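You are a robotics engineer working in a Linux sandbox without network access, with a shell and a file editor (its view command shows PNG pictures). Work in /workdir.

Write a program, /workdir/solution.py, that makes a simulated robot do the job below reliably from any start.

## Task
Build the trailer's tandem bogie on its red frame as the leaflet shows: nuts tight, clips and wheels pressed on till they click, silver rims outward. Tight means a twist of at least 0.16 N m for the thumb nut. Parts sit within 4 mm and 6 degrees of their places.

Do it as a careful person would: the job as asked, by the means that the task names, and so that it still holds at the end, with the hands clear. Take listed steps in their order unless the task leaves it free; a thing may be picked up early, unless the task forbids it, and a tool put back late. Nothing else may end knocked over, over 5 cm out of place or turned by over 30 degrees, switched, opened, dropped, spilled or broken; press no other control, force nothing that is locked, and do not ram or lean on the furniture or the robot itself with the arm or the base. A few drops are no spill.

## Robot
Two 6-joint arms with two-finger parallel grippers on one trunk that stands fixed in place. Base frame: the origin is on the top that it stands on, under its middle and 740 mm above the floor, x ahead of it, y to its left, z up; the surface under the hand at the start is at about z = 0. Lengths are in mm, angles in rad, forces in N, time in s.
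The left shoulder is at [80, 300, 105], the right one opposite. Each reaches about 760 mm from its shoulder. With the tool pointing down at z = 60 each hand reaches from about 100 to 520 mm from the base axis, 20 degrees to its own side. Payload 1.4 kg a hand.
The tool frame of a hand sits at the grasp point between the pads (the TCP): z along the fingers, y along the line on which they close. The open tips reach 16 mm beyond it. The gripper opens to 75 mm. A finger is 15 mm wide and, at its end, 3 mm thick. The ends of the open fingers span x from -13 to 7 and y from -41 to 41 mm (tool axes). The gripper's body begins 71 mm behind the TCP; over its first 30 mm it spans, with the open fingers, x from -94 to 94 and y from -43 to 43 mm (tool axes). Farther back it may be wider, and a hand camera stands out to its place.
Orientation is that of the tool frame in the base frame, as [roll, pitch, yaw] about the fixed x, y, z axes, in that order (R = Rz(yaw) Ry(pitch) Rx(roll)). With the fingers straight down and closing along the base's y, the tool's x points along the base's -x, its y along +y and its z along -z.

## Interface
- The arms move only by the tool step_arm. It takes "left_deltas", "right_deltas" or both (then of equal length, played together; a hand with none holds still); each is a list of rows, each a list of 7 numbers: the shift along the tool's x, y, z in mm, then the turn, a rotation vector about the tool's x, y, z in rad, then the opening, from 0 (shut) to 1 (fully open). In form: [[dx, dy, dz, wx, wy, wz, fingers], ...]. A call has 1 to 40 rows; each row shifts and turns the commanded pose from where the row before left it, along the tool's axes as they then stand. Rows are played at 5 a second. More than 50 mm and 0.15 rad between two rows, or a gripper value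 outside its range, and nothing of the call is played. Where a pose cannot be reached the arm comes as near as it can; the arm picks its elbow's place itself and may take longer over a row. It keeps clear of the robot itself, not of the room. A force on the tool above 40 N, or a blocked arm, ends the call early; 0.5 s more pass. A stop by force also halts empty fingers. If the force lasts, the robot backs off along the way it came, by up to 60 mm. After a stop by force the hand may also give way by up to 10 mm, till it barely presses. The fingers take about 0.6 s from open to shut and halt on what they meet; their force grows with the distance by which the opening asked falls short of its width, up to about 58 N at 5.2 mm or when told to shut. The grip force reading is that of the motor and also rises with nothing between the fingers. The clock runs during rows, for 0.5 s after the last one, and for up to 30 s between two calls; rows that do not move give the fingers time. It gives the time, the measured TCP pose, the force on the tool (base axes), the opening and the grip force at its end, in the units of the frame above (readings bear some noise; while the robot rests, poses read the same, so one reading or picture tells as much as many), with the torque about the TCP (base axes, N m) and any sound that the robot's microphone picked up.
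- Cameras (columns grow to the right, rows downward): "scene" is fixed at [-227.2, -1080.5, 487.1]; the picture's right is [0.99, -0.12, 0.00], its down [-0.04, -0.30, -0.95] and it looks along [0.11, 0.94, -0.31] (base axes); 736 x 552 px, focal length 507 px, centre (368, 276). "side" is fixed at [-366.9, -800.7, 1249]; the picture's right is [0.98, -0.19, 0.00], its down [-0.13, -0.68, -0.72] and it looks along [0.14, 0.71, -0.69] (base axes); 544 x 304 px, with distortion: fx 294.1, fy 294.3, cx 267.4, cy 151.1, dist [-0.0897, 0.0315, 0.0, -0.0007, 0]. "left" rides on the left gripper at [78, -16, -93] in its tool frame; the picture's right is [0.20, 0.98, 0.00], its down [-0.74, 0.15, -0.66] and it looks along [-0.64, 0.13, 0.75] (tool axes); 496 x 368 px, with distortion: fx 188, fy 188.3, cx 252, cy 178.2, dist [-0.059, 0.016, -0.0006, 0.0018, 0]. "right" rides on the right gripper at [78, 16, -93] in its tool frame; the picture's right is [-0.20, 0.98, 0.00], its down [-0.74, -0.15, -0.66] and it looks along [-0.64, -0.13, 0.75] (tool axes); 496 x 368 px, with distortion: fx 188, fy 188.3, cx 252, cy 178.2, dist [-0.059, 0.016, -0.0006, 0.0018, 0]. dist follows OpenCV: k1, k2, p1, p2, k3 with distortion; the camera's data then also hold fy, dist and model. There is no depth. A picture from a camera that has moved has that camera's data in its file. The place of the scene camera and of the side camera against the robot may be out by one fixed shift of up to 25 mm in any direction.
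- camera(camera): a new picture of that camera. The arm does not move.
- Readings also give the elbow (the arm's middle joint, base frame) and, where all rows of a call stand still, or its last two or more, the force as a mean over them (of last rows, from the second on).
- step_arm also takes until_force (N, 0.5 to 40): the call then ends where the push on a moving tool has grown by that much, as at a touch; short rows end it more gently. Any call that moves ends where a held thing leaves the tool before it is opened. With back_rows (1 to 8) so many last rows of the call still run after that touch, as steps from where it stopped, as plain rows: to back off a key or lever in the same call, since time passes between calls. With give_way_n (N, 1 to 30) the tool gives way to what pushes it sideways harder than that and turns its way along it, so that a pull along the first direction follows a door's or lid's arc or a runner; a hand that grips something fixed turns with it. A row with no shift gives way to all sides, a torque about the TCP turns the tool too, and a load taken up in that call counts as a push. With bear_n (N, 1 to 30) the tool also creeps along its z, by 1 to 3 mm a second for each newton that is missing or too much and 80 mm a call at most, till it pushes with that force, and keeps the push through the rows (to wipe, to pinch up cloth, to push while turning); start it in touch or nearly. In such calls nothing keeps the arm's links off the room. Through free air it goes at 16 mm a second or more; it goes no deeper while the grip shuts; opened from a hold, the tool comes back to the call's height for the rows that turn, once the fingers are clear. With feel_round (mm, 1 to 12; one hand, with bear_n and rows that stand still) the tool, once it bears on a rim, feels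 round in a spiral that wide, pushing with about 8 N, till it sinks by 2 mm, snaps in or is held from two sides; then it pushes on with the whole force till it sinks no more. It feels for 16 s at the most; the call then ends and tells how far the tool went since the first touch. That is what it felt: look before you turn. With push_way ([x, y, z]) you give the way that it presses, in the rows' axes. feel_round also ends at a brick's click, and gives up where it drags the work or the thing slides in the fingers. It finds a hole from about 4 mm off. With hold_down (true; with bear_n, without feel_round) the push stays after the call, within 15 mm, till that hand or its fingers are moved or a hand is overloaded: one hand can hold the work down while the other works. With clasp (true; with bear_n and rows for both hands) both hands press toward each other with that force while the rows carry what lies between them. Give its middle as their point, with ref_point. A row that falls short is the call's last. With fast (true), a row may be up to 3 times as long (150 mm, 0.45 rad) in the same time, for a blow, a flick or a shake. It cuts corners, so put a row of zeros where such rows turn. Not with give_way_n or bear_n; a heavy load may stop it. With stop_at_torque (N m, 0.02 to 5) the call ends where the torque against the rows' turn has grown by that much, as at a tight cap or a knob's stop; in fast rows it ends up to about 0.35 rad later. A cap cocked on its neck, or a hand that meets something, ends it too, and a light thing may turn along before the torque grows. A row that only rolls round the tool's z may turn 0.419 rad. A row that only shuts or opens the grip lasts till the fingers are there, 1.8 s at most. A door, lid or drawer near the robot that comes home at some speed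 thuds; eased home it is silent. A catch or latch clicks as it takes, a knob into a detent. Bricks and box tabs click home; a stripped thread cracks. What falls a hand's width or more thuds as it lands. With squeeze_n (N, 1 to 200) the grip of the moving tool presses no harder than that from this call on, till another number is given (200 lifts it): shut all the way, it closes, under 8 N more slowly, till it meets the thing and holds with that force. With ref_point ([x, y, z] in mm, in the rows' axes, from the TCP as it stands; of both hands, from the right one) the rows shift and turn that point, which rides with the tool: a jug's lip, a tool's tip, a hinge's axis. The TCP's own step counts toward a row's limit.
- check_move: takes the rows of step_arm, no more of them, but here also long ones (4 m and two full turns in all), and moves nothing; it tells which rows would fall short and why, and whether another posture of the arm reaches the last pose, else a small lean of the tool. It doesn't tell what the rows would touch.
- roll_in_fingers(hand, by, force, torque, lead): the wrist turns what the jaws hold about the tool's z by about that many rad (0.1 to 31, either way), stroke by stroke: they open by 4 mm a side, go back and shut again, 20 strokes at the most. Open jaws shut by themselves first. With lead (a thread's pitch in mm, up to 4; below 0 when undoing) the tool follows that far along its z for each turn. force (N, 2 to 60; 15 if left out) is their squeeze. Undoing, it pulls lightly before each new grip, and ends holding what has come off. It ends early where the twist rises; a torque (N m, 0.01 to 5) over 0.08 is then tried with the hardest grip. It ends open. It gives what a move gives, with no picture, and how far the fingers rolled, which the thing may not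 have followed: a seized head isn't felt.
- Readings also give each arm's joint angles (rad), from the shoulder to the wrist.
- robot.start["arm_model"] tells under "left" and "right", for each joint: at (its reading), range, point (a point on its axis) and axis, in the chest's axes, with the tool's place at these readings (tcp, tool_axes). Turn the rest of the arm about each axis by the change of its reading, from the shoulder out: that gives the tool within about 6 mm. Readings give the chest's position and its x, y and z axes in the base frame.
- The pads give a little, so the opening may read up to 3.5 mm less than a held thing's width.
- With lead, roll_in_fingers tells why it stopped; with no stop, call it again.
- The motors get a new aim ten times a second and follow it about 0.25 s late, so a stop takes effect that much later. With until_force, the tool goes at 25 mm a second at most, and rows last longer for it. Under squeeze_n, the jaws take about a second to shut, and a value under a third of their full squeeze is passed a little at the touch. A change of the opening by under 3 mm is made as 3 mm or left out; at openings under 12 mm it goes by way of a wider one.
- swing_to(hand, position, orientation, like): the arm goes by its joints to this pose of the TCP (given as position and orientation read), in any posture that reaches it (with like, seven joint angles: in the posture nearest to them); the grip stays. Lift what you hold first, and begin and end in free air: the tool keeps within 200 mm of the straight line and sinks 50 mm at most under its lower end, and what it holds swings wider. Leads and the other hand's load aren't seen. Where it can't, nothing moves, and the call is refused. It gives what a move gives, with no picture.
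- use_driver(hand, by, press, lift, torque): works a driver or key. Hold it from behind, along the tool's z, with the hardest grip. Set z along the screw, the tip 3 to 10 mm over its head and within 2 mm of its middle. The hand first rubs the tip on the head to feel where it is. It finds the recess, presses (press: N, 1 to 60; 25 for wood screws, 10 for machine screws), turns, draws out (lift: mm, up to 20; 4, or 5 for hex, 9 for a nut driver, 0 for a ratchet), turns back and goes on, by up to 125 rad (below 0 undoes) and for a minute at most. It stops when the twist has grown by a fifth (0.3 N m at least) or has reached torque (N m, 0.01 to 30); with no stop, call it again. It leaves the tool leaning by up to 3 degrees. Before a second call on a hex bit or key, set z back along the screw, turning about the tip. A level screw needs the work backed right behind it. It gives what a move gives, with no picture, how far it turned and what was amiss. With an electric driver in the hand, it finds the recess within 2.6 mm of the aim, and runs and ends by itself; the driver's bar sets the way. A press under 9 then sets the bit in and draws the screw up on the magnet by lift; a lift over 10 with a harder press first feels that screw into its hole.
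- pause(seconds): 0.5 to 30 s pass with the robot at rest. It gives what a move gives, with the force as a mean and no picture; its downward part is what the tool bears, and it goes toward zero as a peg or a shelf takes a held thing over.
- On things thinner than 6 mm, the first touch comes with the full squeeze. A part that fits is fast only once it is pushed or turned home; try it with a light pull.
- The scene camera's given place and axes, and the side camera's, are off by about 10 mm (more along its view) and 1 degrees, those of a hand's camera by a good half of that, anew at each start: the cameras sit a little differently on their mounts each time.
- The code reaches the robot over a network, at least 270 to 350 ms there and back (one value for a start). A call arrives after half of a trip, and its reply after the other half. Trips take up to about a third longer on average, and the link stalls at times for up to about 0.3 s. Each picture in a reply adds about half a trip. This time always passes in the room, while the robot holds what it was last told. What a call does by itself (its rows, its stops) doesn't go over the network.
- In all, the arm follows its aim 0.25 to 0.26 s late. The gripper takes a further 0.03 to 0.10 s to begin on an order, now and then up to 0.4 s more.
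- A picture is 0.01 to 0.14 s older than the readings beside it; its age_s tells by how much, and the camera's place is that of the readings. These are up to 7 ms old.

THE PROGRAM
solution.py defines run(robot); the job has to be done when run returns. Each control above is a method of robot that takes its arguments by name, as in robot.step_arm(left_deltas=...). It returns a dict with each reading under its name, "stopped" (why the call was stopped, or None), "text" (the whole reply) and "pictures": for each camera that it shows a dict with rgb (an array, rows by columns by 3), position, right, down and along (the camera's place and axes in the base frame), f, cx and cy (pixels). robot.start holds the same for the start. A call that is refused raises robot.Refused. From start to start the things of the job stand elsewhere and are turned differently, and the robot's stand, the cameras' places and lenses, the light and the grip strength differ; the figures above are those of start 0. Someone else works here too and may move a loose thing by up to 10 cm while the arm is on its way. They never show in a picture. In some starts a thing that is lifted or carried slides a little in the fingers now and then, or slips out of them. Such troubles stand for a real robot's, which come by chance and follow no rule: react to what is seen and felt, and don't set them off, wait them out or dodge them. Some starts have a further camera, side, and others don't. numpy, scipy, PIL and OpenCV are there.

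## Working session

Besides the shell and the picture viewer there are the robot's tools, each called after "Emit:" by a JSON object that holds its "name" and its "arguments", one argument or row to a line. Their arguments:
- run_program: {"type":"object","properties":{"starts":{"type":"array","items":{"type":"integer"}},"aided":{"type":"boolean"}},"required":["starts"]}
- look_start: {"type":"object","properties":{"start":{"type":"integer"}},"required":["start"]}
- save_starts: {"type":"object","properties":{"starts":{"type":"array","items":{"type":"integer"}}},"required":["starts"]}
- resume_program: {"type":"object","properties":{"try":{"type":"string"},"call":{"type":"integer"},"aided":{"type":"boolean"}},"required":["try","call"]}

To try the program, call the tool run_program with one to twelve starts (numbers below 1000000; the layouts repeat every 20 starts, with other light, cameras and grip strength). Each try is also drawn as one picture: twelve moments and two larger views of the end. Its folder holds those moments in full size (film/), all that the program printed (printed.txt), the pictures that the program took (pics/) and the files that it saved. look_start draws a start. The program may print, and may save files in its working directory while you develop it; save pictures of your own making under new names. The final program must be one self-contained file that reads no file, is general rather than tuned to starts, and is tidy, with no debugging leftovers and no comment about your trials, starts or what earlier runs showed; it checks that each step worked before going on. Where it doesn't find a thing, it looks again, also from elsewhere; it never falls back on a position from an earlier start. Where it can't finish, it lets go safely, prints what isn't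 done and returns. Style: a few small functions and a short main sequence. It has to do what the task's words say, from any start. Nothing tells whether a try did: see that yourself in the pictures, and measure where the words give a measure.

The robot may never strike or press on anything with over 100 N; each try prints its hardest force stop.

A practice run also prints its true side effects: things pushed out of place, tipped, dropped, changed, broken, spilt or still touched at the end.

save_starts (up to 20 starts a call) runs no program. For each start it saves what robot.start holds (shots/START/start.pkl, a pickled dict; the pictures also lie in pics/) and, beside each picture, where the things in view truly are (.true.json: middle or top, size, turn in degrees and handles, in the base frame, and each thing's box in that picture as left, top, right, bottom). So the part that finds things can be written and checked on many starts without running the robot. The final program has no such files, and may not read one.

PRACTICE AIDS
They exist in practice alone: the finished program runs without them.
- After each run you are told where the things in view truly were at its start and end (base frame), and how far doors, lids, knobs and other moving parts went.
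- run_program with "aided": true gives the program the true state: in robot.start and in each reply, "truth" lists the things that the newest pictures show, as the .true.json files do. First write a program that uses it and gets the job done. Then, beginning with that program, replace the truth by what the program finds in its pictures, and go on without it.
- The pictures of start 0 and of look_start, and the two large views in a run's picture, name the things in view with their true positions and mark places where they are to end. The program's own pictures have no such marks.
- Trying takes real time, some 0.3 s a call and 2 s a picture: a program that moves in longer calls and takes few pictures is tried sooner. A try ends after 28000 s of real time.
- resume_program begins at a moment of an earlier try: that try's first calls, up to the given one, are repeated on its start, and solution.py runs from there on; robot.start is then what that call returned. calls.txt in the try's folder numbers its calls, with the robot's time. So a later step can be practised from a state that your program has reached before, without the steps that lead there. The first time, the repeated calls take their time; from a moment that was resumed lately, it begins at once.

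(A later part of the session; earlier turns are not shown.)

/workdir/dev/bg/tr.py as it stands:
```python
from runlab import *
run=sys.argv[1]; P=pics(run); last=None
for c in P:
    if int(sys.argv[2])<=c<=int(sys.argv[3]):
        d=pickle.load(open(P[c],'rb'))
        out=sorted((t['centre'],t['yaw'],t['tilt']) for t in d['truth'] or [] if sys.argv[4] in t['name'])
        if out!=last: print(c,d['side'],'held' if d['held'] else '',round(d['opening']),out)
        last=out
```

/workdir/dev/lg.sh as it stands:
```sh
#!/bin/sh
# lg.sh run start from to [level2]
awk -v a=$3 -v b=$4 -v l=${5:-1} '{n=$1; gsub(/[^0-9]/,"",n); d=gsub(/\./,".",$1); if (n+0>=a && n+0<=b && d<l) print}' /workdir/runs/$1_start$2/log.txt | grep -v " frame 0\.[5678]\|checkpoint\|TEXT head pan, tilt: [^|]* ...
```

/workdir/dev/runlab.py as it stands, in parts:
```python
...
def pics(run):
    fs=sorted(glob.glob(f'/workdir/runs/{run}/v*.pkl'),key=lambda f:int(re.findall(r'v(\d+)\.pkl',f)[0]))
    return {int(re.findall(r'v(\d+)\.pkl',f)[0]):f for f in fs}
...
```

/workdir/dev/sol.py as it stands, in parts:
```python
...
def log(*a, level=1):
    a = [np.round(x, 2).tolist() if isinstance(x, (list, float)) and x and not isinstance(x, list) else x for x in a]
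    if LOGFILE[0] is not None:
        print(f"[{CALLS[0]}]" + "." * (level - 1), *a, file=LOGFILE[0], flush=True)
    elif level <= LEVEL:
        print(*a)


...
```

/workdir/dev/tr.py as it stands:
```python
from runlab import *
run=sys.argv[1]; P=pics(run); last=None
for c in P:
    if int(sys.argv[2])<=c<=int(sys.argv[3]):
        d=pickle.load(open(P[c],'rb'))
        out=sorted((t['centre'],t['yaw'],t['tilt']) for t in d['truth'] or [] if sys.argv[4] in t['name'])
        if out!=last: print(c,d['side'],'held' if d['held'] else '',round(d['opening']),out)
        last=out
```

Emit:
{"name": "run_program", "arguments": {
  "starts": [58,59,64,67,72,77,73,76,71,69],
  "aided": true
}}

```text
start 58: the program ran to its end; ended at 2144 s after 1119 calls; force stops 0; side effects: none; picture: runs/047_start58/film.png
truly, at the start (base frame, mm): bogie frame middle [273.0, -113.0, 35.0], turned 106.0 degrees; leaf spring middle [228.0, 239.0, 11.0], turned 51.0 degrees; clamp washer middle [161.0, 57.0, 4.0], turned 133.0 degrees; leaf spring middle [369.0, 342.0, 23.0], turned 158.0 degrees; clamp washer middle [359.0, 24.0, 4.0], turned -166.0 degrees; axle middle [218.0, -471.0, 16.0], turned -168.0 degrees; axle middle [257.0, -238.0, 16.0], turned 174.0 degrees; thumb nut middle [351.0, 118.0, 6.0], turned 10.0 degrees; trailer wheel middle [265.0, 144.0, 50.0], turned -90.0 degrees; trailer wheel middle [265.0, -326.0, 50.0], turned -90.0 degrees; trailer wheel middle [265.0, 86.0, 50.0], turned -90.0 degrees; trailer wheel middle [265.0, -384.0, 50.0], turned -90.0 degrees; axle clip middle [461.0, 291.0, 7.0], turned 13.0 degrees; axle clip middle [448.0, -116.0, 7.0], turned 156.0 degrees; axle clip middle [491.0, -168.0, 7.0], turned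 -35.0 degrees; axle clip middle [498.0, 191.0, 17.0], turned -140.0 degrees
truly, at the end (base frame, mm): bogie frame middle [273.0, -113.0, 35.0], turned 106.0 degrees; leaf spring middle [282.0, -145.0, 51.0], turned -74.0 degrees; clamp washer middle [282.0, -145.0, 56.0], turned 37.0 degrees; leaf spring middle [263.0, -80.0, 51.0], turned -74.0 degrees; axle middle [324.0, -100.0, 57.0], turned -73.0 degrees; axle middle [223.0, -128.0, 57.0], turned -74.0 degrees; thumb nut middle [263.0, -80.0, 65.0], turned 24.0 degrees; thumb nut middle [282.0, -145.0, 65.0], turned -40.0 degrees; trailer wheel middle [303.0, -31.0, 57.0], turned -163.0 degrees; trailer wheel middle [344.0, -169.0, 57.0], turned 58.0 degrees; trailer wheel middle [202.0, -59.0, 57.0], turned 17.0 degrees; trailer wheel middle [243.0, -198.0, 57.0], turned -164.0 degrees; axle clip middle [313.0, -66.0, 60.0], turned -74.0 degrees; axle clip middle [332.0, -131.0, 60.0], turned -75.0 degrees; axle clip middle [213.0, -94.0, 60.0], turned 105.0 degrees; model fire extinguisher middle [240.0, -535.0, 22.0], turned -90.0 degrees
The bogie is built.
cpu 231 calls 1119 troubles 2

start 59: the program ran to its end; ended at 3154 s after 1928 calls; force stops 0; side effects: none; picture: runs/047_start59/film.png
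truly, at the start (base frame, mm): bogie frame middle [370.0, -77.0, 35.0], turned -89.0 degrees; leaf spring middle [349.0, 424.0, 11.0], turned -25.0 degrees; clamp washer middle [472.0, 85.0, 14.0], turned -45.0 degrees; leaf spring middle [526.0, 244.0, 13.0], turned -66.0 degrees; clamp washer middle [225.0, 32.0, 4.0], turned -92.0 degrees; axle middle [354.0, -195.0, 16.0], turned 33.0 degrees; axle middle [133.0, -176.0, 16.0], turned 117.0 degrees; thumb nut middle [336.0, 48.0, 6.0], turned -164.0 degrees; thumb nut middle [394.0, 14.0, 6.0], turned -164.0 degrees; trailer wheel middle [219.0, 184.0, 50.0], turned -122.0 degrees; trailer wheel middle [353.0, -289.0, 50.0], turned -107.0 degrees; trailer wheel middle [188.0, 135.0, 50.0], turned -122.0 degrees; trailer wheel middle [336.0, -344.0, 50.0], turned -107.0 degrees; axle clip middle [391.0, 90.0, 7.0], turned -89.0 degrees; axle clip middle [440.0, 35.0, 7.0], turned -28.0 degrees; axle clip middle [317.0, 148.0, 7.0], turned 25.0 degrees
truly, at the end (base frame, mm): bogie frame middle [370.0, -77.0, 35.0], turned -89.0 degrees; leaf spring middle [370.0, -43.0, 51.0], turned -89.0 degrees; leaf spring middle [370.0, -111.0, 51.0], turned -89.0 degrees; axle middle [318.0, -79.0, 57.0], turned 90.0 degrees; axle middle [422.0, -78.0, 57.0], turned -90.0 degrees; thumb nut middle [369.0, -43.0, 65.0], turned -121.0 degrees; thumb nut middle [371.0, -111.0, 65.0], turned -141.0 degrees; trailer wheel middle [421.0, -6.0, 57.0], turned 105.0 degrees; trailer wheel middle [318.0, -151.0, 57.0], turned 1.0 degrees; trailer wheel middle [317.0, -8.0, 57.0], turned 180.0 degrees; trailer wheel middle [422.0, -150.0, 57.0], turned 180.0 degrees; axle clip middle [422.0, -42.0, 60.0], turned 89.0 degrees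; axle clip middle [422.0, -110.0, 60.0], turned -88.0 degrees; axle clip middle [318.0, -44.0, 60.0], turned -89.0 degrees; model fire extinguisher middle [290.0, -485.0, 22.0], turned -90.0 degrees; model toolbox middle [285.0, -538.0, 16.0], turned -90.0 degrees
The bogie is built.
cpu 260 calls 1928 troubles 9

start 64: the program ran to its end; ended at 2329 s after 1266 calls; force stops 1, the hardest at 42 N; side effects: none; picture: runs/047_start64/film.png
truly, at the start (base frame, mm): bogie frame middle [309.0, -134.0, 35.0], turned 117.0 degrees; leaf spring middle [483.0, 320.0, 11.0], turned -140.0 degrees; clamp washer middle [321.0, 66.0, 4.0], turned 52.0 degrees; leaf spring middle [537.0, 173.0, 11.0], turned -176.0 degrees; clamp washer middle [337.0, 452.0, 4.0], turned 106.0 degrees; axle middle [214.0, -403.0, 16.0], turned 147.0 degrees; axle middle [497.0, -299.0, 23.0], turned -90.0 degrees; thumb nut middle [310.0, 381.0, 6.0], turned 35.0 degrees; thumb nut middle [391.0, 99.0, 6.0], turned 164.0 degrees; trailer wheel middle [239.0, 214.0, 50.0], turned -91.0 degrees; trailer wheel middle [350.0, -277.0, 50.0], turned -91.0 degrees; trailer wheel middle [239.0, 156.0, 50.0], turned -91.0 degrees; trailer wheel middle [349.0, -335.0, 50.0], turned -91.0 degrees; axle clip middle [246.0, -2.0, 7.0], turned 97.0 degrees; axle clip middle [524.0, 3.0, 7.0], turned 153.0 degrees; axle clip middle [320.0, 316.0, 7.0], turned -53.0 degrees
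truly, at the end (base frame, mm): bogie frame middle [309.0, -133.0, 35.0], turned 117.0 degrees; leaf spring middle [324.0, -164.0, 51.0], turned 117.0 degrees; leaf spring middle [294.0, -103.0, 51.0], turned 117.0 degrees; axle middle [354.0, -108.0, 57.0], turned -63.0 degrees; axle middle [261.0, -156.0, 57.0], turned 117.0 degrees; thumb nut middle [293.0, -103.0, 65.0], turned -128.0 degrees; thumb nut middle [324.0, -164.0, 65.0], turned 10.0 degrees; trailer wheel middle [321.0, -44.0, 57.0], turned -153.0 degrees; trailer wheel middle [294.0, -220.0, 57.0], turned 27.0 degrees; trailer wheel middle [229.0, -92.0, 57.0], turned 27.0 degrees; trailer wheel middle [387.0, -172.0, 57.0], turned 27.0 degrees; axle clip middle [340.0, -80.0, 60.0], turned -63.0 degrees; axle clip middle [371.0, -140.0, 60.0], turned -63.0 degrees; model fire extinguisher middle [290.0, -485.0, 22.0], turned -90.0 degrees; model toolbox middle [285.0, -538.0, 16.0], turned -90.0 degrees; tail lamp middle [292.0, -600.0, 20.0], turned -90.0 degrees
The bogie is built.
cpu 233 calls 1266 troubles 3

start 67: the program ran to its end; ended at 2208 s after 1182 calls; force stops 0; side effects: none; picture: runs/047_start67/film.png
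truly, at the start (base frame, mm): bogie frame middle [277.0, -17.0, 35.0], turned -93.0 degrees; leaf spring middle [377.0, 275.0, 26.0], turned 22.0 degrees; leaf spring middle [376.0, 441.0, 11.0], turned -105.0 degrees; clamp washer middle [581.0, 263.0, 4.0], turned 19.0 degrees; axle middle [384.0, -119.0, 16.0], turned 179.0 degrees; axle middle [271.0, -308.0, 16.0], turned -146.0 degrees; thumb nut middle [462.0, 54.0, 6.0], turned -147.0 degrees; thumb nut middle [247.0, 110.0, 6.0], turned -179.0 degrees; trailer wheel middle [262.0, 249.0, 50.0], turned -82.0 degrees; trailer wheel middle [163.0, -136.0, 50.0], turned -104.0 degrees; trailer wheel middle [270.0, 192.0, 50.0], turned -82.0 degrees; trailer wheel middle [149.0, -192.0, 50.0], turned -104.0 degrees; axle clip middle [530.0, 306.0, 7.0], turned -157.0 degrees; axle clip middle [485.0, 154.0, 7.0], turned 147.0 degrees; axle clip middle [454.0, 353.0, 7.0], turned -52.0 degrees; axle clip middle [280.0, -134.0, 7.0], turned -20.0 degrees
truly, at the end (base frame, mm): bogie frame middle [293.0, -19.0, 35.0], turned -94.0 degrees; leaf spring middle [296.0, 16.0, 51.0], turned 86.0 degrees; clamp washer middle [296.0, 15.0, 56.0], turned -88.0 degrees; leaf spring middle [292.0, -52.0, 51.0], turned -94.0 degrees; clamp washer middle [292.0, -52.0, 56.0], turned -45.0 degrees; axle middle [242.0, -13.0, 57.0], turned -94.0 degrees; axle middle [345.0, -21.0, 57.0], turned -94.0 degrees; thumb nut middle [291.0, -53.0, 65.0], turned -153.0 degrees; thumb nut middle [296.0, 15.0, 65.0], turned 26.0 degrees; trailer wheel middle [350.0, 51.0, 57.0], turned 175.0 degrees; trailer wheel middle [237.0, -85.0, 57.0], turned 176.0 degrees; trailer wheel middle [246.0, 59.0, 57.0], turned 176.0 degrees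; trailer wheel middle [341.0, -93.0, 57.0], turned 176.0 degrees; axle clip middle [348.0, 12.0, 60.0], turned 86.0 degrees; axle clip middle [343.0, -56.0, 60.0], turned -94.0 degrees; axle clip middle [244.0, 19.0, 60.0], turned -92.0 degrees
The bogie is built.
cpu 261 calls 1182 troubles 1

start 72: the program ran to its end; ended at 2221 s after 1176 calls; force stops 0; side effects: none; picture: runs/047_start72/film.png
truly, at the start (base frame, mm): bogie frame middle [370.0, -70.0, 35.0], turned -90.0 degrees; leaf spring middle [453.0, 402.0, 11.0], turned -90.0 degrees; clamp washer middle [437.0, 30.0, 4.0], turned 179.0 degrees; leaf spring middle [357.0, 306.0, 15.0], turned -28.0 degrees; clamp washer middle [258.0, 298.0, 4.0], turned -93.0 degrees; axle middle [477.0, -194.0, 16.0], turned 178.0 degrees; axle middle [293.0, -183.0, 16.0], turned -164.0 degrees; thumb nut middle [534.0, -14.0, 6.0], turned 143.0 degrees; thumb nut middle [260.0, 65.0, 6.0], turned 127.0 degrees; trailer wheel middle [216.0, 191.0, 50.0], turned -105.0 degrees; trailer wheel middle [206.0, -274.0, 50.0], turned -59.0 degrees; trailer wheel middle [201.0, 135.0, 50.0], turned -105.0 degrees; trailer wheel middle [236.0, -323.0, 50.0], turned -59.0 degrees; axle clip middle [540.0, 142.0, 7.0], turned -34.0 degrees; axle clip middle [472.0, 138.0, 17.0], turned 13.0 degrees; axle clip middle [362.0, 18.0, 7.0], turned 156.0 degrees
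truly, at the end (base frame, mm): bogie frame middle [370.0, -70.0, 35.0], turned -90.0 degrees; leaf spring middle [369.0, -104.0, 51.0], turned -89.0 degrees; clamp washer middle [370.0, -104.0, 56.0], turned 178.0 degrees; leaf spring middle [370.0, -36.0, 51.0], turned -90.0 degrees; clamp washer middle [370.0, -36.0, 56.0], turned -62.0 degrees; axle middle [421.0, -68.0, 57.0], turned -90.0 degrees; axle middle [317.0, -72.0, 57.0], turned -90.0 degrees; thumb nut middle [370.0, -36.0, 65.0], turned 147.0 degrees; thumb nut middle [370.0, -104.0, 65.0], turned 64.0 degrees; trailer wheel middle [318.0, 0.0, 57.0], turned 0.0 degrees; trailer wheel middle [421.0, -140.0, 57.0], turned 0.0 degrees; trailer wheel middle [421.0, 4.0, 57.0], turned -180.0 degrees; trailer wheel middle [317.0, -144.0, 57.0], turned 179.0 degrees; axle clip middle [421.0, -104.0, 60.0], turned 90.0 degrees; axle clip middle [318.0, -36.0, 60.0], turned -90.0 degrees; axle clip middle [422.0, -36.0, 60.0], turned 90.0 degrees
The bogie is built.
cpu 227 calls 1176 troubles 0

start 77: the program ran to its end; ended at 2946 s after 1706 calls; force stops 0; side effects: none; picture: runs/047_start77/film.png
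truly, at the start (base frame, mm): bogie frame middle [387.0, -25.0, 35.0], turned 96.0 degrees; leaf spring middle [316.0, 372.0, 11.0], turned -88.0 degrees; leaf spring middle [378.0, 443.0, 11.0], turned -116.0 degrees; axle middle [339.0, -357.0, 16.0], turned -6.0 degrees; axle middle [371.0, -133.0, 16.0], turned -171.0 degrees; thumb nut middle [402.0, 155.0, 6.0], turned 96.0 degrees; thumb nut middle [505.0, 201.0, 16.0], turned -15.0 degrees; trailer wheel middle [302.0, 234.0, 50.0], turned -83.0 degrees; trailer wheel middle [242.0, -181.0, 50.0], turned -101.0 degrees; trailer wheel middle [309.0, 176.0, 50.0], turned -83.0 degrees; trailer wheel middle [231.0, -238.0, 50.0], turned -101.0 degrees; axle clip middle [526.0, 108.0, 7.0], turned 2.0 degrees; axle clip middle [297.0, 318.0, 7.0], turned 101.0 degrees; axle clip middle [582.0, 341.0, 7.0], turned -15.0 degrees; spring rest middle [430.0, 350.0, 12.0], turned -90.0 degrees; axle rest middle [475.0, -245.0, 13.0], turned -90.0 degrees
truly, at the end (base frame, mm): bogie frame middle [387.0, -24.0, 35.0], turned 96.0 degrees; leaf spring middle [383.0, 10.0, 51.0], turned -84.0 degrees; clamp washer middle [383.0, 9.0, 56.0], turned -161.0 degrees; leaf spring middle [391.0, -58.0, 51.0], turned -85.0 degrees; clamp washer middle [391.0, -58.0, 56.0], turned 163.0 degrees; axle middle [439.0, -21.0, 57.0], turned 97.0 degrees; axle middle [335.0, -31.0, 57.0], turned -83.0 degrees; thumb nut middle [391.0, -58.0, 65.0], turned 113.0 degrees; thumb nut middle [384.0, 10.0, 65.0], turned -41.0 degrees; trailer wheel middle [430.0, 51.0, 57.0], turned -174.0 degrees; trailer wheel middle [344.0, -102.0, 57.0], turned -174.0 degrees; trailer wheel middle [327.0, 41.0, 57.0], turned 7.0 degrees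; trailer wheel middle [447.0, -92.0, 57.0], turned 7.0 degrees; axle clip middle [443.0, -53.0, 60.0], turned -85.0 degrees; axle clip middle [339.0, -63.0, 60.0], turned 96.0 degrees; model fire extinguisher middle [290.0, -435.0, 22.0], turned -90.0 degrees
The bogie is built.
cpu 254 calls 1706 troubles 3

start 73: the program ran to its end; ended at 2136 s after 1181 calls; force stops 0; side effects: none; picture: runs/047_start73/film.png
truly, at the start (base frame, mm): bogie frame middle [304.0, -75.0, 35.0], turned 94.0 degrees; leaf spring middle [435.0, 446.0, 11.0], turned 23.0 degrees; clamp washer middle [196.0, 283.0, 4.0], turned 12.0 degrees; leaf spring middle [354.0, 76.0, 11.0], turned -71.0 degrees; clamp washer middle [138.0, 197.0, 4.0], turned 15.0 degrees; axle middle [405.0, -271.0, 23.0], turned -56.0 degrees; axle middle [445.0, -245.0, 23.0], turned -56.0 degrees; thumb nut middle [507.0, 343.0, 6.0], turned -50.0 degrees; thumb nut middle [461.0, 66.0, 6.0], turned -42.0 degrees; trailer wheel middle [276.0, 271.0, 50.0], turned -86.0 degrees; trailer wheel middle [262.0, -275.0, 50.0], turned -73.0 degrees; trailer wheel middle [280.0, 213.0, 50.0], turned -86.0 degrees; trailer wheel middle [279.0, -330.0, 50.0], turned -73.0 degrees; axle clip middle [150.0, 63.0, 7.0], turned -80.0 degrees; axle clip middle [356.0, 284.0, 7.0], turned -9.0 degrees; axle clip middle [210.0, 77.0, 7.0], turned -3.0 degrees
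truly, at the end (base frame, mm): bogie frame middle [304.0, -75.0, 35.0], turned 94.0 degrees; leaf spring middle [302.0, -41.0, 51.0], turned 94.0 degrees; leaf spring middle [307.0, -109.0, 51.0], turned -86.0 degrees; axle middle [356.0, -73.0, 57.0], turned 94.0 degrees; axle middle [252.0, -80.0, 57.0], turned 94.0 degrees; thumb nut middle [302.0, -41.0, 65.0], turned -108.0 degrees; thumb nut middle [306.0, -109.0, 65.0], turned -5.0 degrees; trailer wheel middle [247.0, -9.0, 57.0], turned 4.0 degrees; trailer wheel middle [361.0, -145.0, 57.0], turned -176.0 degrees; trailer wheel middle [350.0, -1.0, 57.0], turned 4.0 degrees; trailer wheel middle [257.0, -152.0, 57.0], turned -176.0 degrees; axle clip middle [255.0, -113.0, 60.0], turned -86.0 degrees; axle clip middle [354.0, -37.0, 60.0], turned -87.0 degrees; axle clip middle [358.0, -106.0, 60.0], turned 94.0 degrees; axle clip middle [250.0, -45.0, 60.0], turned 93.0 degrees; model fire extinguisher middle [240.0, -435.0, 22.0], turned -90.0 degrees
The bogie is built.
cpu 224 calls 1181 troubles 0

start 76: the program ran to its end; ended at 2074 s after 1114 calls; force stops 0; side effects: none; picture: runs/047_start76/film.png
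truly, at the start (base frame, mm): bogie frame middle [370.0, -20.0, 35.0], turned -90.0 degrees; leaf spring middle [556.0, 319.0, 11.0], turned 92.0 degrees; clamp washer middle [246.0, 120.0, 4.0], turned 68.0 degrees; leaf spring middle [453.0, 467.0, 11.0], turned -56.0 degrees; clamp washer middle [342.0, 85.0, 4.0], turned -118.0 degrees; axle middle [305.0, -319.0, 16.0], turned -171.0 degrees; axle middle [396.0, -131.0, 16.0], turned 21.0 degrees; thumb nut middle [169.0, 219.0, 6.0], turned -25.0 degrees; thumb nut middle [505.0, 72.0, 6.0], turned -121.0 degrees; trailer wheel middle [370.0, 254.0, 50.0], turned -84.0 degrees; trailer wheel middle [271.0, -176.0, 50.0], turned -96.0 degrees; trailer wheel middle [375.0, 196.0, 50.0], turned -84.0 degrees; trailer wheel middle [265.0, -234.0, 50.0], turned -96.0 degrees; axle clip middle [260.0, 217.0, 7.0], turned -41.0 degrees; axle clip middle [427.0, 84.0, 7.0], turned -89.0 degrees; axle clip middle [663.0, 338.0, 7.0], turned 14.0 degrees
truly, at the end (base frame, mm): bogie frame middle [370.0, -20.0, 35.0], turned -90.0 degrees; leaf spring middle [369.0, -54.0, 51.0], turned 90.0 degrees; clamp washer middle [369.0, 14.0, 56.0], turned 66.0 degrees; leaf spring middle [369.0, 14.0, 51.0], turned -90.0 degrees; clamp washer middle [371.0, -54.0, 56.0], turned -157.0 degrees; axle middle [421.0, -21.0, 57.0], turned -90.0 degrees; axle middle [317.0, -22.0, 57.0], turned 90.0 degrees; thumb nut middle [370.0, 14.0, 65.0], turned 48.0 degrees; thumb nut middle [370.0, -54.0, 65.0], turned -152.0 degrees; trailer wheel middle [421.0, 51.0, 57.0], turned 180.0 degrees; trailer wheel middle [317.0, -94.0, 57.0], turned 179.0 degrees; trailer wheel middle [317.0, 50.0, 57.0], turned 180.0 degrees; trailer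 wheel middle [421.0, -93.0, 57.0], turned 180.0 degrees; axle clip middle [317.0, 14.0, 60.0], turned -90.0 degrees; axle clip middle [421.0, -54.0, 60.0], turned -89.0 degrees; axle clip middle [317.0, -54.0, 60.0], turned -90.0 degrees
The bogie is built.
cpu 226 calls 1114 troubles 0

start 71: the program ran to its end; ended at 3995 s after 2246 calls; force stops 0; side effects: none; picture: runs/047_start71/film.png
truly, at the start (base frame, mm): bogie frame middle [462.0, 13.0, 35.0], turned -176.0 degrees; leaf spring middle [507.0, 404.0, 11.0], turned -149.0 degrees; clamp washer middle [488.0, 319.0, 14.0], turned 158.0 degrees; leaf spring middle [410.0, 313.0, 7.0], turned 28.0 degrees; axle middle [251.0, -30.0, 16.0], turned 59.0 degrees; axle middle [571.0, -269.0, 16.0], turned -81.0 degrees; thumb nut middle [349.0, 389.0, 6.0], turned -108.0 degrees; thumb nut middle [356.0, 212.0, 6.0], turned 12.0 degrees; trailer wheel middle [235.0, 216.0, 50.0], turned -90.0 degrees; trailer wheel middle [209.0, -157.0, 50.0], turned -102.0 degrees; trailer wheel middle [236.0, 158.0, 50.0], turned -90.0 degrees; trailer wheel middle [198.0, -213.0, 50.0], turned -102.0 degrees; axle clip middle [301.0, 496.0, 7.0], turned -175.0 degrees; axle clip middle [367.0, 143.0, 7.0], turned 167.0 degrees; axle clip middle [627.0, 355.0, 7.0], turned -51.0 degrees; peg board middle [480.0, 245.0, 8.0], turned -90.0 degrees
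truly, at the end (base frame, mm): bogie frame middle [432.0, -28.0, 35.0], turned -115.0 degrees; leaf spring middle [418.0, -59.0, 51.0], turned -115.0 degrees; leaf spring middle [447.0, 2.0, 51.0], turned -114.0 degrees; axle middle [386.0, -5.0, 57.0], turned 66.0 degrees; axle middle [479.0, -52.0, 57.0], turned -114.0 degrees; thumb nut middle [446.0, 3.0, 65.0], turned -97.0 degrees; thumb nut middle [418.0, -59.0, 65.0], turned 54.0 degrees; trailer wheel middle [509.0, 16.0, 57.0], turned 156.0 degrees; trailer wheel middle [357.0, -71.0, 57.0], turned 156.0 degrees; trailer wheel middle [415.0, 60.0, 56.0], turned 156.0 degrees; trailer wheel middle [450.0, -117.0, 57.0], turned -24.0 degrees; axle clip middle [399.0, 24.0, 60.0], turned 66.0 degrees; axle clip middle [494.0, -19.0, 60.0], turned 65.0 degrees; axle clip middle [465.0, -81.0, 60.0], turned -116.0 degrees; axle clip middle [371.0, -37.0, 60.0], turned 64.0 degrees; peg board middle [480.0, 245.0, 8.0], turned -90.0 degrees
cpu 357 calls 2246 troubles 17

start 69: the program ran to its end; ended at 2262 s after 1204 calls; force stops 1, the hardest at 42 N; side effects: none; picture: runs/047_start69/film.png
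truly, at the start (base frame, mm): bogie frame middle [254.0, -120.0, 35.0], turned 80.0 degrees; leaf spring middle [287.0, 301.0, 11.0], turned -105.0 degrees; clamp washer middle [530.0, -97.0, 4.0], turned 117.0 degrees; leaf spring middle [546.0, 118.0, 7.0], turned 170.0 degrees; clamp washer middle [406.0, 183.0, 4.0], turned 145.0 degrees; axle middle [432.0, -283.0, 23.0], turned -69.0 degrees; axle middle [477.0, -266.0, 23.0], turned -69.0 degrees; thumb nut middle [293.0, 28.0, 6.0], turned -37.0 degrees; thumb nut middle [565.0, 229.0, 6.0], turned -138.0 degrees; trailer wheel middle [284.0, 194.0, 50.0], turned -107.0 degrees; trailer wheel middle [294.0, -292.0, 50.0], turned -87.0 degrees; trailer wheel middle [268.0, 139.0, 50.0], turned -107.0 degrees; trailer wheel middle [297.0, -350.0, 50.0], turned -87.0 degrees; axle clip middle [468.0, 213.0, 17.0], turned 47.0 degrees; axle clip middle [359.0, 54.0, 7.0], turned 114.0 degrees; axle clip middle [408.0, 224.0, 7.0], turned 154.0 degrees
truly, at the end (base frame, mm): bogie frame middle [254.0, -120.0, 35.0], turned 80.0 degrees; leaf spring middle [260.0, -87.0, 51.0], turned -100.0 degrees; clamp washer middle [248.0, -154.0, 56.0], turned 100.0 degrees; leaf spring middle [248.0, -154.0, 51.0], turned -100.0 degrees; clamp washer middle [260.0, -88.0, 56.0], turned -60.0 degrees; axle middle [305.0, -131.0, 57.0], turned 80.0 degrees; axle middle [202.0, -114.0, 57.0], turned -100.0 degrees; thumb nut middle [249.0, -154.0, 65.0], turned 162.0 degrees; thumb nut middle [260.0, -87.0, 65.0], turned 90.0 degrees; trailer wheel middle [318.0, -60.0, 57.0], turned 170.0 degrees; trailer wheel middle [292.0, -202.0, 57.0], turned 170.0 degrees; trailer wheel middle [215.0, -43.0, 57.0], turned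 166.0 degrees; trailer wheel middle [190.0, -184.0, 57.0], turned 170.0 degrees; axle clip middle [312.0, -96.0, 60.0], turned -99.0 degrees; axle clip middle [300.0, -163.0, 60.0], turned -99.0 degrees; model fire extinguisher middle [290.0, -485.0, 22.0], turned -90.0 degrees
The bogie is built.
cpu 223 calls 1204 troubles 1
```

```bash
cd /workdir/dev; for s in 58 59 64 67 77 71 69; do echo "== $s"; grep "TROUBLE\|CRASH\|POPPED" ../runs/047_start$s/log.txt|sed 's/TROUBLE //'|cut -c1-70|tr '\n' ';'; echo; done; for s in 58 59; do python tr.py 047_start$s 1000 3000 wheel | tail -1; done
```

```text
== 58
[191] the washer has moved;[201] the washer isn't where it was;
== 59
[912] the axle doesn't go on;[934] the axle has moved;[975] the axle isn't where it was;[997] the grip on the axle is wrong;[1001] the axle has moved;[1284] the axle doesn't go on;[1899] the frame may have moved;[1902] no room for the hand;[1904] no room for the hand;
== 64
[896] the arm fell short;[1027] the frame may have moved;[1144] stopped in row 1 (right hand): the force on the tool passed its;
== 67
[975] the fingers met something;
== 77
[182] the arm fell short;[239] the fingers met something;[1018] the axle doesn't go on;
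== 71
[220] the leaf spring isn't where it was;[274] stopped in row 6 (right hand): the held thing left the tool; the;[738] the hand is held up;[741] the hand is held up;[750] the frame may have moved;[1082] stopped in row 3 (right hand): the held thing left the tool; th;[1157] the arm fell short;[1493] stopped in row 8 (left hand): the held thing left the tool; the;[1523] the hand is held up;[1962] the wheel isn't fast;[1988] the wheel isn't fast;[2016] the wheel isn't fast;[2041] the wheel isn't fast;[2050] the wheel isn't where it was;[2066] the wheel isn't where it was;[2234] no room for the hand;[2245] the frame may have moved;
== 69
[1012] the fingers met something;
1113 left  75 [([202.0, -59.0, 57.0], 17.0, 90), ([243.0, -198.0, 57.0], -164.0, 90), ([303.0, -31.0, 57.0], -163.0, 90), ([344.0, -169.0, 57.0], 58.0, 90)]
1922 left  75 [([317.0, -8.0, 57.0], 180.0, 90), ([318.0, -151.0, 57.0], 1.0, 90), ([421.0, -6.0, 57.0], 105.0, 90), ([422.0, -150.0, 57.0], 180.0, 90)]
```

```bash
cd /workdir/dev; W=150 ./lg.sh 047 71 0 800 | grep -v " route\|choose\|cheapest\|stroke \|found\|SEATED\|hover\|calibrated\|shine\|pair\|fingers " | cut -c1-150 | head -70; python tr.py 047_start71 0 2300 "bogie" | cut -c1-100
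```

```text
[47] site 25.7 17.1 [-40. 0. 0.]
[83] dragged 0.4 12.0 [1.8, 0.2, -0.7] [3.9 1.2 -0. ] [0.2 -0.8 -0.6]
[91] sought [np.float64(0.68), np.float64(0.7), np.float64(0.7), np.float64(0.7)] [2.3 -2. 1.1] [-0.1 0. 0.2]
[97] inspect leaf spring left (530.8,391.2,10.1 yaw 29 z [-0.0, 0.0, 1.0]) 0.8 [-1. 0.2 0.7]
[106] gripped -0.5 13.2 [0.6 0. -0.8]
[115] load 0.7 [0.4 0.3 0. ] [-0.3 0.3 0.2] 13.2
[123] led in leaf spring 0 0 30.0 [0.6 -0.3 24.7] [-4.0, 2.5, 2.3] (406.1,1.4,64.7 yaw 92 z [0.0, -0.36, -0.93])
[138] led in leaf spring 0 2.2 30.2 [0. 0.7 24.9] [3.5, -2.2, 6.4] (406.1,1.4,64.7 yaw 92 z [0.0, -0.36, -0.93])
[152] led in leaf spring 0 -2.2 30.3 [1.1 -0. 25. ] [-2.5, 1.4, -0.1] (406.1,1.4,64.7 yaw 92 z [0.0, -0.36, -0.93])
[161] load 0.7 [0.5 -0. -0.6] [-0.1 0.2 0.3] 13.2
[177] led in leaf spring 0 0 7.0 [0.3 0.7 1.7] [-4.8, 3.7, 0.0] (406.3,0.4,64.8 yaw 92 z [0.0, -0.36, -0.93])
[185] inspect leaf spring left (430.6,302.8,6.2 yaw -161 z [-0.89, -0.45, -0.0]) 0.72 [-1.4 1.1 -0.3]
[201] gripped -0.2 16.4 [-0.2 0. 0.7]
[201] drop inf 20.4 (350.0,290.0,11.0 yaw 80 z [0.0, 0.0, 1.0]) -2.0
[204] load 0.76 [-2.2 0.3 2.4] [-0. 0.6 0.7] 16.4
[220] inspect leaf spring left (363.4,232.9,11.4 yaw 151 z [0.28, 0.96, -0.0]) 0.33 [13.8 -53.5 0.4]
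[220] TROUBLE the leaf spring isn't where it was
[229] searched leaf spring [('(378.6,228.6,11.0 yaw 78 z [0.0, 0.0, 1.0])', np.float64(0.7))]
[234] inspect leaf spring left (378.1,229.2,10.8 yaw 78 z [-0.0, 0.0, 1.0]) 0.76 [-0.6 0.5 -0.2]
[245] gripped -0.3 16.4 [0.5 0. -0.3]
[245] drop inf 16.3 (170.0,30.0,11.0 yaw 160 z [0.0, 0.0, 1.0]) 0.0
[248] load 0.81 [-0.2 0.4 -0.8] [0.3 0.1 0.2] 16.4
[263] inspect leaf spring right (171.5,29.6,13.8 yaw 160 z [0.01, -0.01, 1.0]) 0.83 [1.7 -0.3 2.8]
[271] gripped 0.1 13.2 [-0.8 0. 0.6]
[273] TEXT heard: thud | stopped in row 6 (right hand): the held thing left the tool
[274] resync [0. 0. 0.] 37.46
[274] TROUBLE stopped in row 6 (right hand): the held thing left the tool
[286] searched leaf spring [('(247.7,29.9,11.4 yaw 166 z [0.0, 0.0, 1.0])', np.float64(0.73))]
[292] inspect leaf spring right (248.0,29.2,12.2 yaw 166 z [-0.0, -0.0, 1.0]) 0.81 [0.4 -0.7 0.9]
[301] gripped 0.1 13.2 [-0.9 0. 0.6]
[310] load 0.7 [3.2 -0.1 -2.7] [-0.1 1. -0.2] 13.2
[321] led in leaf spring 1 0 6.4 [-0.7 -0.5 1. ] [-4.4, -0.9, 1.4] (474.4,-2.8,65.8 yaw -89 z [-0.01, 0.52, -0.85])
[335] inspect washer left (334.3,96.5,2.2 yaw -123 z [0.0, 0.0, 1.0]) 0.81 [0.2 -0.3 -0.8]
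[345] gripped 2.9 16.4 [-1.7 0. 2.5]
[354] load 0.83 [1.1 0.4 -0.5] [-0. 0.5 -0. ] 16.4
[370] led in washer 0 0 0.3 [1. 0.6 0.3] [-1.3, 1.3, 1.2] (407.3,3.1,72.7 yaw -104 z [-0.07, -0.33, -0.94])
[381] inspect washer left (509.7,306.9,13.1 yaw 167 z [0.0, 0.0, 1.0]) 0.81 [-0.4 0.6 -0.2]
[394] gripped 3.6 16.6 [1.2 0. 4. ]
[401] load 0.89 [1. 0.4 -0.4] [0.1 0.9 -0.1] 16.6
[411] led in washer 1 0 0.3 [0.4 -0.2 0.3] [7.6, -3.5, 2.8] (472.0,6.8,71.8 yaw 107 z [0.15, -0.49, -0.86])
[422] inspect thumb nut left (373.8,202.4,4.0 yaw 72 z [0.0, -0.0, 1.0]) 0.76 [-0.2 0.1 -1.5]
[429] inspect thumb nut left (371.8,381.5,4.5 yaw 38 z [0.0, 0.0, 1.0]) 0.82 [-1. 1.3 0.7]
[442] gripped 2.4 22.4 [0.9 0. 2.3]
[448] load 0.9 [1.1 0.1 -3. ] [0.1 3.5 -0. ] 22.4
[460] led in thumb nut 0 0 5.1 [-0.1 -0. 5.1] [1.3, -1.4, 7.7] (403.4,2.4,79.5 yaw 122 z [0.22, -0.34, -0.91])
[627] TEXT stopped in row 19 (right hand): the torque grew by the amount asked
[628] resync [0.2 -0.3 -0.2] 13.62
[647] TEXT stopped in row 6 (right hand): the torque grew by the amount asked
[648] resync [-0. -0.1 0. ] 19.97
[669] gripped 1.4 23.0 [0.1 0. 1.6]
[678] load 0.89 [0.8 0.3 -1.2] [0. 1. -0.] 22.8
[690] led in thumb nut 1 0 4.8 [-0.4 0.4 4.8] [0.0, -0.3, 8.7] (468.5,1.2,79.9 yaw -178 z [0.52, 0.02, -0.86])
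[738] TROUBLE the hand is held up
[740] frame 0.17 [5.7 5.9 0.8] [-0. -0. -0.2]
[741] TROUBLE the hand is held up
[744] frame 0.19 [0.1 -0.1 0.5] [0. -0. -0.5]
[750] sought [np.float64(0.22), np.float64(0.67), np.float64(0.21), np.float64(0.67)] [2.2 -41.6 0.8] [-0.4 0.3 61.7]
[750] TROUBLE the frame may have moved
3 left  75 [([462.0, 13.0, 35.0], -176.0, 0)]
87 right  75 [([428.0, 13.0, 35.0], -177.0, 0)]
740 left  39 [([432.0, -28.0, 35.0], -115.0, 0)]
```

```bash
cd /workdir/dev; W=170 ./lg.sh 047 71 688 742 3 | cut -c1-170 | head -60; python runlab.py 047_start71 $(python - <<'E'
from runlab import *
P=pics('047_start71'); print(' '.join(str(c) for c in P if 676<=c<=745))
E
)
```

```text
[688].. creep 4.9 [-0.5 0. 0. ] [-3.0, 2.7, 6.0]
[689].. creep 4.8 [-0.3 0.3 0. ] [-2.5, 1.1, 7.0]
[690].. creep 4.8 [-0.4 0.4 0. ] [0.0, -0.3, 8.7]
[690] led in thumb nut 1 0 4.8 [-0.4 0.4 4.8] [0.0, -0.3, 8.7] (468.5,1.2,79.9 yaw -178 z [0.52, 0.02, -0.86])
[692] stroke left 15 4.9 (469.8,-0.6,76.4 yaw -157 z [0.46, 0.19, -0.87])
[693]. route 0.7
[694]. arrived 14
[701]. settle 5 [2.6 -2.8 16.8] [-2. -2.2 -0.1]
[702].. creep 13.1 [-0.7 0.6 0. ] [1.6, -1.4, -0.3]
[703].. creep 2.8 [0.1 0.2 0. ] [6.2, -5.3, 2.0]
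[704].. creep -3.3 [1.3 0.7 0. ] [3.6, -3.9, 1.3]
[707]. settle 2 [1.3 0.4 6.7] [-0. 0.2 0.1]
[709] stroke False False 113 24.0 24.0 [0.01, -0.21, 0.08] [-12.6, 2.6, -0.5] [-4.6 -9.1 -0.4]
[715]. settle 2 [-8.2 6.7 -4. ] [2. 2.3 -0.1]
[717] stroke False False 112 23.8 22.8 [0.06, -0.18, 0.07] [-11.9, 3.3, 0.2] [0.1 -3.2 1.2]
[723]. settle 2 [-0.8 0.6 -5.2] [0.6 0.6 -0.4]
[725] stroke False False 113 24.4 24.2 [0.06, -0.01, 0.1] [-7.6, 1.7, 0.3] [-3.2 -6.1 0.5]
[731]. settle 2 [-5.3 3.4 -1.8] [1. 1.4 -0.4]
[733] stroke False False 113 23.6 22.8 [0.0, -0.34, 0.04] [-11.2, 3.6, 0.1] [-0.7 -2.8 -1.1]
[737]. route 17.9
[738]. arrived 48
[738] TROUBLE the hand is held up
[740] frame 0.17 [5.7 5.9 0.8] [-0. -0. -0.2]
[740]. route 2.1
[741]. arrived 43
[741] TROUBLE the hand is held up
```

View /workdir/dev/v.png

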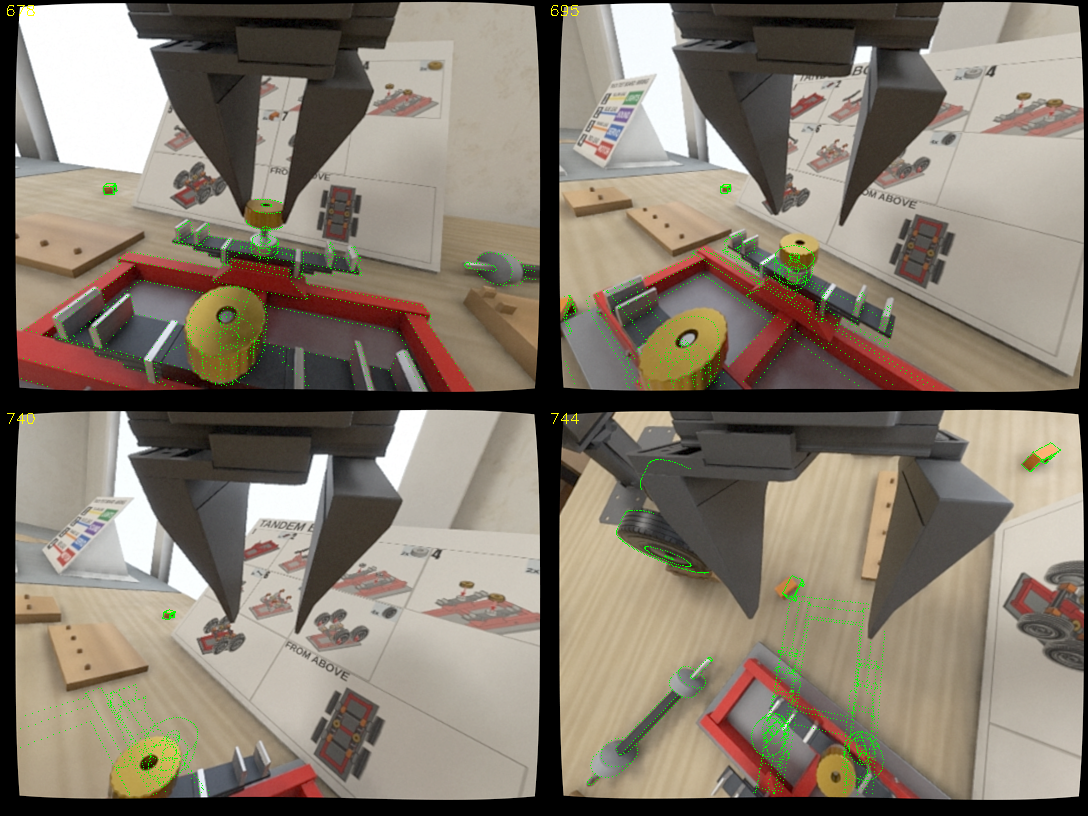

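```bash
cd /workdir/dev; cat > raw.py <<'E'
import re,glob,sys,numpy as np
np.set_printoptions(precision=1,suppress=True,linewidth=220,sign=' ')
def raws(run):
    out=[]
    for l in open(f'/workdir/runs/{run}/log.txt'):
        m=re.match(r'\[(\d+)\]\.+ raw (\w+) (\d+) (.*)',l)
        if m: out.append((int(m[1]),m[2],int(m[3]),*np.array(eval(m[4].replace('] [','],[')))))
    return out
if __name__=='__main__':
    for c,side,n,a0,r0,a1,r1,miss in raws(sys.argv[1]):
        if int(sys.argv[2])<=c<=int(sys.argv[3]):
            f=lambda v:' '.join(f'{x:5.1f}' for x in v[:5])
            print(c,side[0],f'{n:2d}','q',' '.join(f'{x:4.0f}' for x in r1[:5]),'| daim',f(a1-a0),'| dread',f(r1-r0),'| lead',f(a1-r1),'| miss',f(miss))
E
python raw.py 047_start71 692 742
```

```text
693 l  4 q  -38   43   51   67  -21 | daim   0.5   2.5  -9.8   7.8   0.4 | dread   0.5   2.2  -9.4   6.8  -0.0 | lead  -0.7  -1.0   3.0  -1.1  -0.1 | miss  -0.4  -1.6   3.8  -1.9   0.0
694 l  7 q  -39   56   27   87  -28 | daim  -1.5   9.1 -15.9  15.7  -6.9 | dread  -1.3  13.0 -24.2  20.1  -6.7 | lead  -0.9  -5.0  11.3  -5.5  -0.4 | miss  -0.9  -4.5  10.4  -4.6  -0.3
696 l  1 q  -39   52   36   81  -28 | daim  -0.4  -1.5   5.0  -2.1  -0.5 | dread  -0.1  -3.8   9.0  -5.2  -0.0 | lead  -1.2  -2.7   7.3  -2.3  -0.8 | miss  -0.3   2.3  -4.0   3.2  -0.5
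697 l  1 q  -40   56   29   88  -29 | daim  -0.3   4.0  -6.3   5.2  -0.5 | dread  -0.4   4.1  -6.3   6.7  -0.8 | lead  -1.1  -2.8   7.3  -3.7  -0.5 | miss   0.0  -1.8   2.3  -3.5   0.3
698 l  1 q  -40   54   33   84  -28 | daim   0.2  -1.8   2.3  -3.5   1.2 | dread  -0.0  -1.6   3.3  -4.1   0.5 | lead  -1.0  -3.0   6.3  -3.1   0.1 | miss   0.1  -0.2  -1.0   0.6  -0.2
699 l  1 q  -39   57   26   89  -28 | daim   0.2  -0.2  -3.3   2.6  -0.6 | dread   0.3   2.8  -6.8   5.3  -0.0 | lead  -1.1  -6.1   9.9  -5.7  -0.5 | miss   0.0  -3.0   5.8  -4.6  -0.2
700 l  1 q  -39   51   33   82  -28 | daim   0.1  -3.0   5.8  -4.6  -0.2 | dread   0.0  -5.8   7.7  -6.7  -0.0 | lead  -1.0  -3.3   8.0  -3.6  -0.7 | miss  -0.0   2.8  -1.8   2.0  -0.2
701 l  1 q  -39   55   30   87  -28 | daim   0.1   4.8  -4.1   3.9  -0.2 | dread  -0.1   3.6  -3.3   4.2  -0.3 | lead  -0.7  -2.1   7.2  -3.9  -0.5 | miss  -0.0  -0.8   1.4  -2.2   0.2
702 l  1 q  -39   53   36   82  -28 | daim   0.1  -2.0   5.1  -4.7   1.0 | dread  -0.0  -1.6   5.4  -4.7   0.2 | lead  -0.6  -2.5   7.0  -3.9   0.3 | miss  -0.0  -0.4  -0.3  -0.0  -0.1
703 l  1 q  -39   52   40   78  -28 | daim   0.1  -1.6   4.2  -3.3  -0.6 | dread   0.1  -1.1   4.5  -3.6  -0.0 | lead  -0.7  -2.9   6.6  -3.6  -0.4 | miss  -0.0  -0.4  -0.4   0.3  -0.1
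704 l  1 q  -39   52   42   77  -28 | daim   0.1  -1.1   2.8  -2.1   0.1 | dread   0.2  -0.4   2.2  -1.9   0.1 | lead  -0.8  -3.6   7.2  -3.8  -0.4 | miss  -0.2  -0.7   0.6  -0.2  -0.1
705 l  1 q  -39   51   43   76  -28 | daim  -0.2  -0.7   0.6  -0.2  -0.1 | dread  -0.1  -0.3   0.9  -0.4   0.1 | lead  -0.9  -4.0   6.9  -3.7  -0.6 | miss  -0.2  -0.4  -0.3   0.2  -0.2
706 l  1 q  -39   52   39   79  -28 | daim  -0.2  -0.4  -2.8   2.2  -0.2 | dread  -0.0   0.8  -3.9   2.7  -0.0 | lead  -1.0  -5.1   8.0  -4.2  -0.7 | miss  -0.2  -1.1   3.7  -2.6  -0.2
707 l  1 q  -39   50   44   76  -28 | daim  -0.2  -1.1   3.7  -2.6  -0.2 | dread  -0.2  -2.1   4.6  -3.3  -0.3 | lead  -1.0  -4.1   7.1  -3.5  -0.6 | miss  -0.1   1.0  -0.9   0.7   0.1
709 l 15 q  -30   52   40   78   26 | daim  10.9   3.8  -4.6   0.9  52.9 | dread   9.6   2.9  -5.1   2.7  54.4 | lead   0.3  -2.7   6.7  -4.7  -1.9 | miss   0.2  -3.6   7.6  -5.5  -2.0
712 l 16 q  -39   53   37   79  -28 | daim -10.1  -0.6   2.4  -0.8 -54.3 | dread  -9.4  -3.7   6.3  -4.0 -54.1 | lead  -1.3  -1.4   5.2  -1.8  -0.8 | miss  -0.9  -2.2   6.0  -2.5  -0.6
713 l  1 q  -39   51   43   76  -29 | daim  -0.9  -2.2   6.0  -2.5  -0.6 | dread  -0.8  -1.8   5.9  -3.1  -1.1 | lead  -1.3  -1.8   5.2  -1.3  -0.2 | miss  -0.1  -0.4   0.1   0.6   0.6
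714 l  1 q  -40   52   42   80  -28 | daim   0.1  -0.4  -0.3   2.3   1.1 | dread  -0.1   0.6  -1.2   3.9   0.5 | lead  -1.1  -2.8   6.1  -2.8   0.4 | miss   0.0  -1.0   1.3  -3.3   0.0
715 l  1 q  -40   52   42   77  -28 | daim   0.2  -1.0   1.3  -3.3  -0.1 | dread  -0.0  -0.5   0.8  -2.5   0.2 | lead  -0.9  -3.3   6.5  -3.6   0.1 | miss   0.1  -0.5   0.4  -0.8  -0.1
717 l 15 q  -30   53   40   78   25 | daim  11.1   1.3  -2.6  -0.5  52.0 | dread   9.9   1.2  -2.4   0.6  52.9 | lead   0.2  -3.1   6.0  -5.1  -0.6 | miss   0.0  -3.9   6.9  -5.8  -0.7
720 l 16 q  -39   53   37   79  -27 | daim -10.3  -0.9   1.8  -1.2 -52.8 | dread  -9.5  -4.2   5.5  -4.2 -51.9 | lead  -1.3  -1.2   4.7  -1.7  -0.9 | miss  -1.0  -2.0   5.5  -2.3  -0.9
721 l  1 q  -40   52   42   77  -28 | daim  -1.0  -2.0   5.5  -2.3  -0.9 | dread  -1.1  -0.9   4.4  -1.5  -1.0 | lead  -1.1  -2.2   5.7  -2.5  -0.8 | miss   0.1  -1.0   1.0  -0.8   0.1
722 l  1 q  -39   52   43   76  -28 | daim   0.9  -1.0   1.0  -0.8   1.0 | dread   0.3  -0.4   1.0  -0.8   0.1 | lead  -0.6  -2.8   5.7  -2.5   0.1 | miss   0.0  -0.6  -0.0  -0.0  -0.0
723 l  1 q  -39   52   43   76  -28 | daim   0.2  -0.6  -0.5   0.3  -0.0 | dread   0.2  -0.1   0.2  -0.1   0.1 | lead  -0.7  -3.3   5.0  -2.1  -0.0 | miss  -0.2  -0.5  -0.2   0.0  -0.1
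725 l 15 q  -30   52   42   76   25 | daim  10.4   1.3  -1.8  -1.1  52.1 | dread   9.3   0.5  -0.8  -0.4  52.9 | lead   0.3  -2.1   4.0  -3.4  -0.7 | miss   0.0  -2.9   4.8  -4.1  -0.8
728 l 16 q  -39   54   35   80  -28 | daim -10.4   0.0  -0.3   0.5 -53.0 | dread  -9.8  -0.8   0.1  -0.6 -52.8 | lead  -1.2  -2.6   6.9  -3.2  -0.4 | miss  -0.8  -3.2   7.6  -3.8  -0.3
729 l  1 q  -39   51   43   75  -28 | daim  -0.8  -3.2   7.6  -3.8  -0.3 | dread  -0.7  -3.1   7.8  -5.1  -0.5 | lead  -1.2  -2.7   6.8  -2.0  -0.2 | miss  -0.0  -0.1  -0.1   1.2   0.2
730 l  1 q  -40   51   42   78  -28 | daim   0.1  -0.1  -2.1   2.8   0.7 | dread  -0.1   0.2  -0.6   3.0   0.4 | lead  -1.1  -3.0   5.3  -2.2   0.1 | miss   0.0  -0.4   0.5  -1.8  -0.2
731 l  1 q  -39   52   41   78  -28 | daim   0.2  -0.4   0.5  -1.8  -0.6 | dread   0.2   0.1  -1.2   0.1   0.1 | lead  -1.0  -3.5   7.0  -4.1  -0.6 | miss   0.0  -0.5   1.7  -1.9  -0.3
733 l 15 q  -29   52   40   78   25 | daim  10.9   1.5  -1.6  -1.2  52.5 | dread  10.0   0.9  -1.2  -0.2  53.0 | lead   0.0  -2.7   6.3  -5.5  -0.7 | miss  -0.1  -3.4   7.0  -6.1  -0.8
736 l 16 q  -40   56   38   85  -22 | daim -10.2  -0.6   2.1  -1.6 -52.9 | dread -10.6  -2.3   9.5  -1.0 -46.5 | lead   0.5  -4.2   4.3  -7.8  -6.5 | miss   0.7  -4.9   4.9  -8.3  -6.4
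737 l  1 q  -40   57   35   86  -22 | daim  -0.1   1.8  -2.4   1.9   0.1 | dread  -0.2   1.4  -2.8   1.6  -0.4 | lead   0.5  -3.8   4.7  -7.6  -5.9 | miss   0.2  -1.2   2.0  -1.0   0.4
738 l  7 q  -39   53   29   80  -33 | daim   0.1  -3.7  -2.3  -2.4  -4.5 | dread   1.3  -4.7  -5.8  -6.8 -10.8 | lead  -0.6  -2.8   8.2  -3.2   0.4 | miss  -0.5  -1.1   7.0   2.6   4.9
741 l  5 q  -13   23   95   62   27 | daim  26.0 -31.2  66.8 -17.7  60.5 | dread  25.6 -34.5  77.9 -22.1  60.0 | lead  -0.3  -1.4   0.8  -0.6   0.3 | miss  -0.4   2.8 -10.5   4.1   0.5
```

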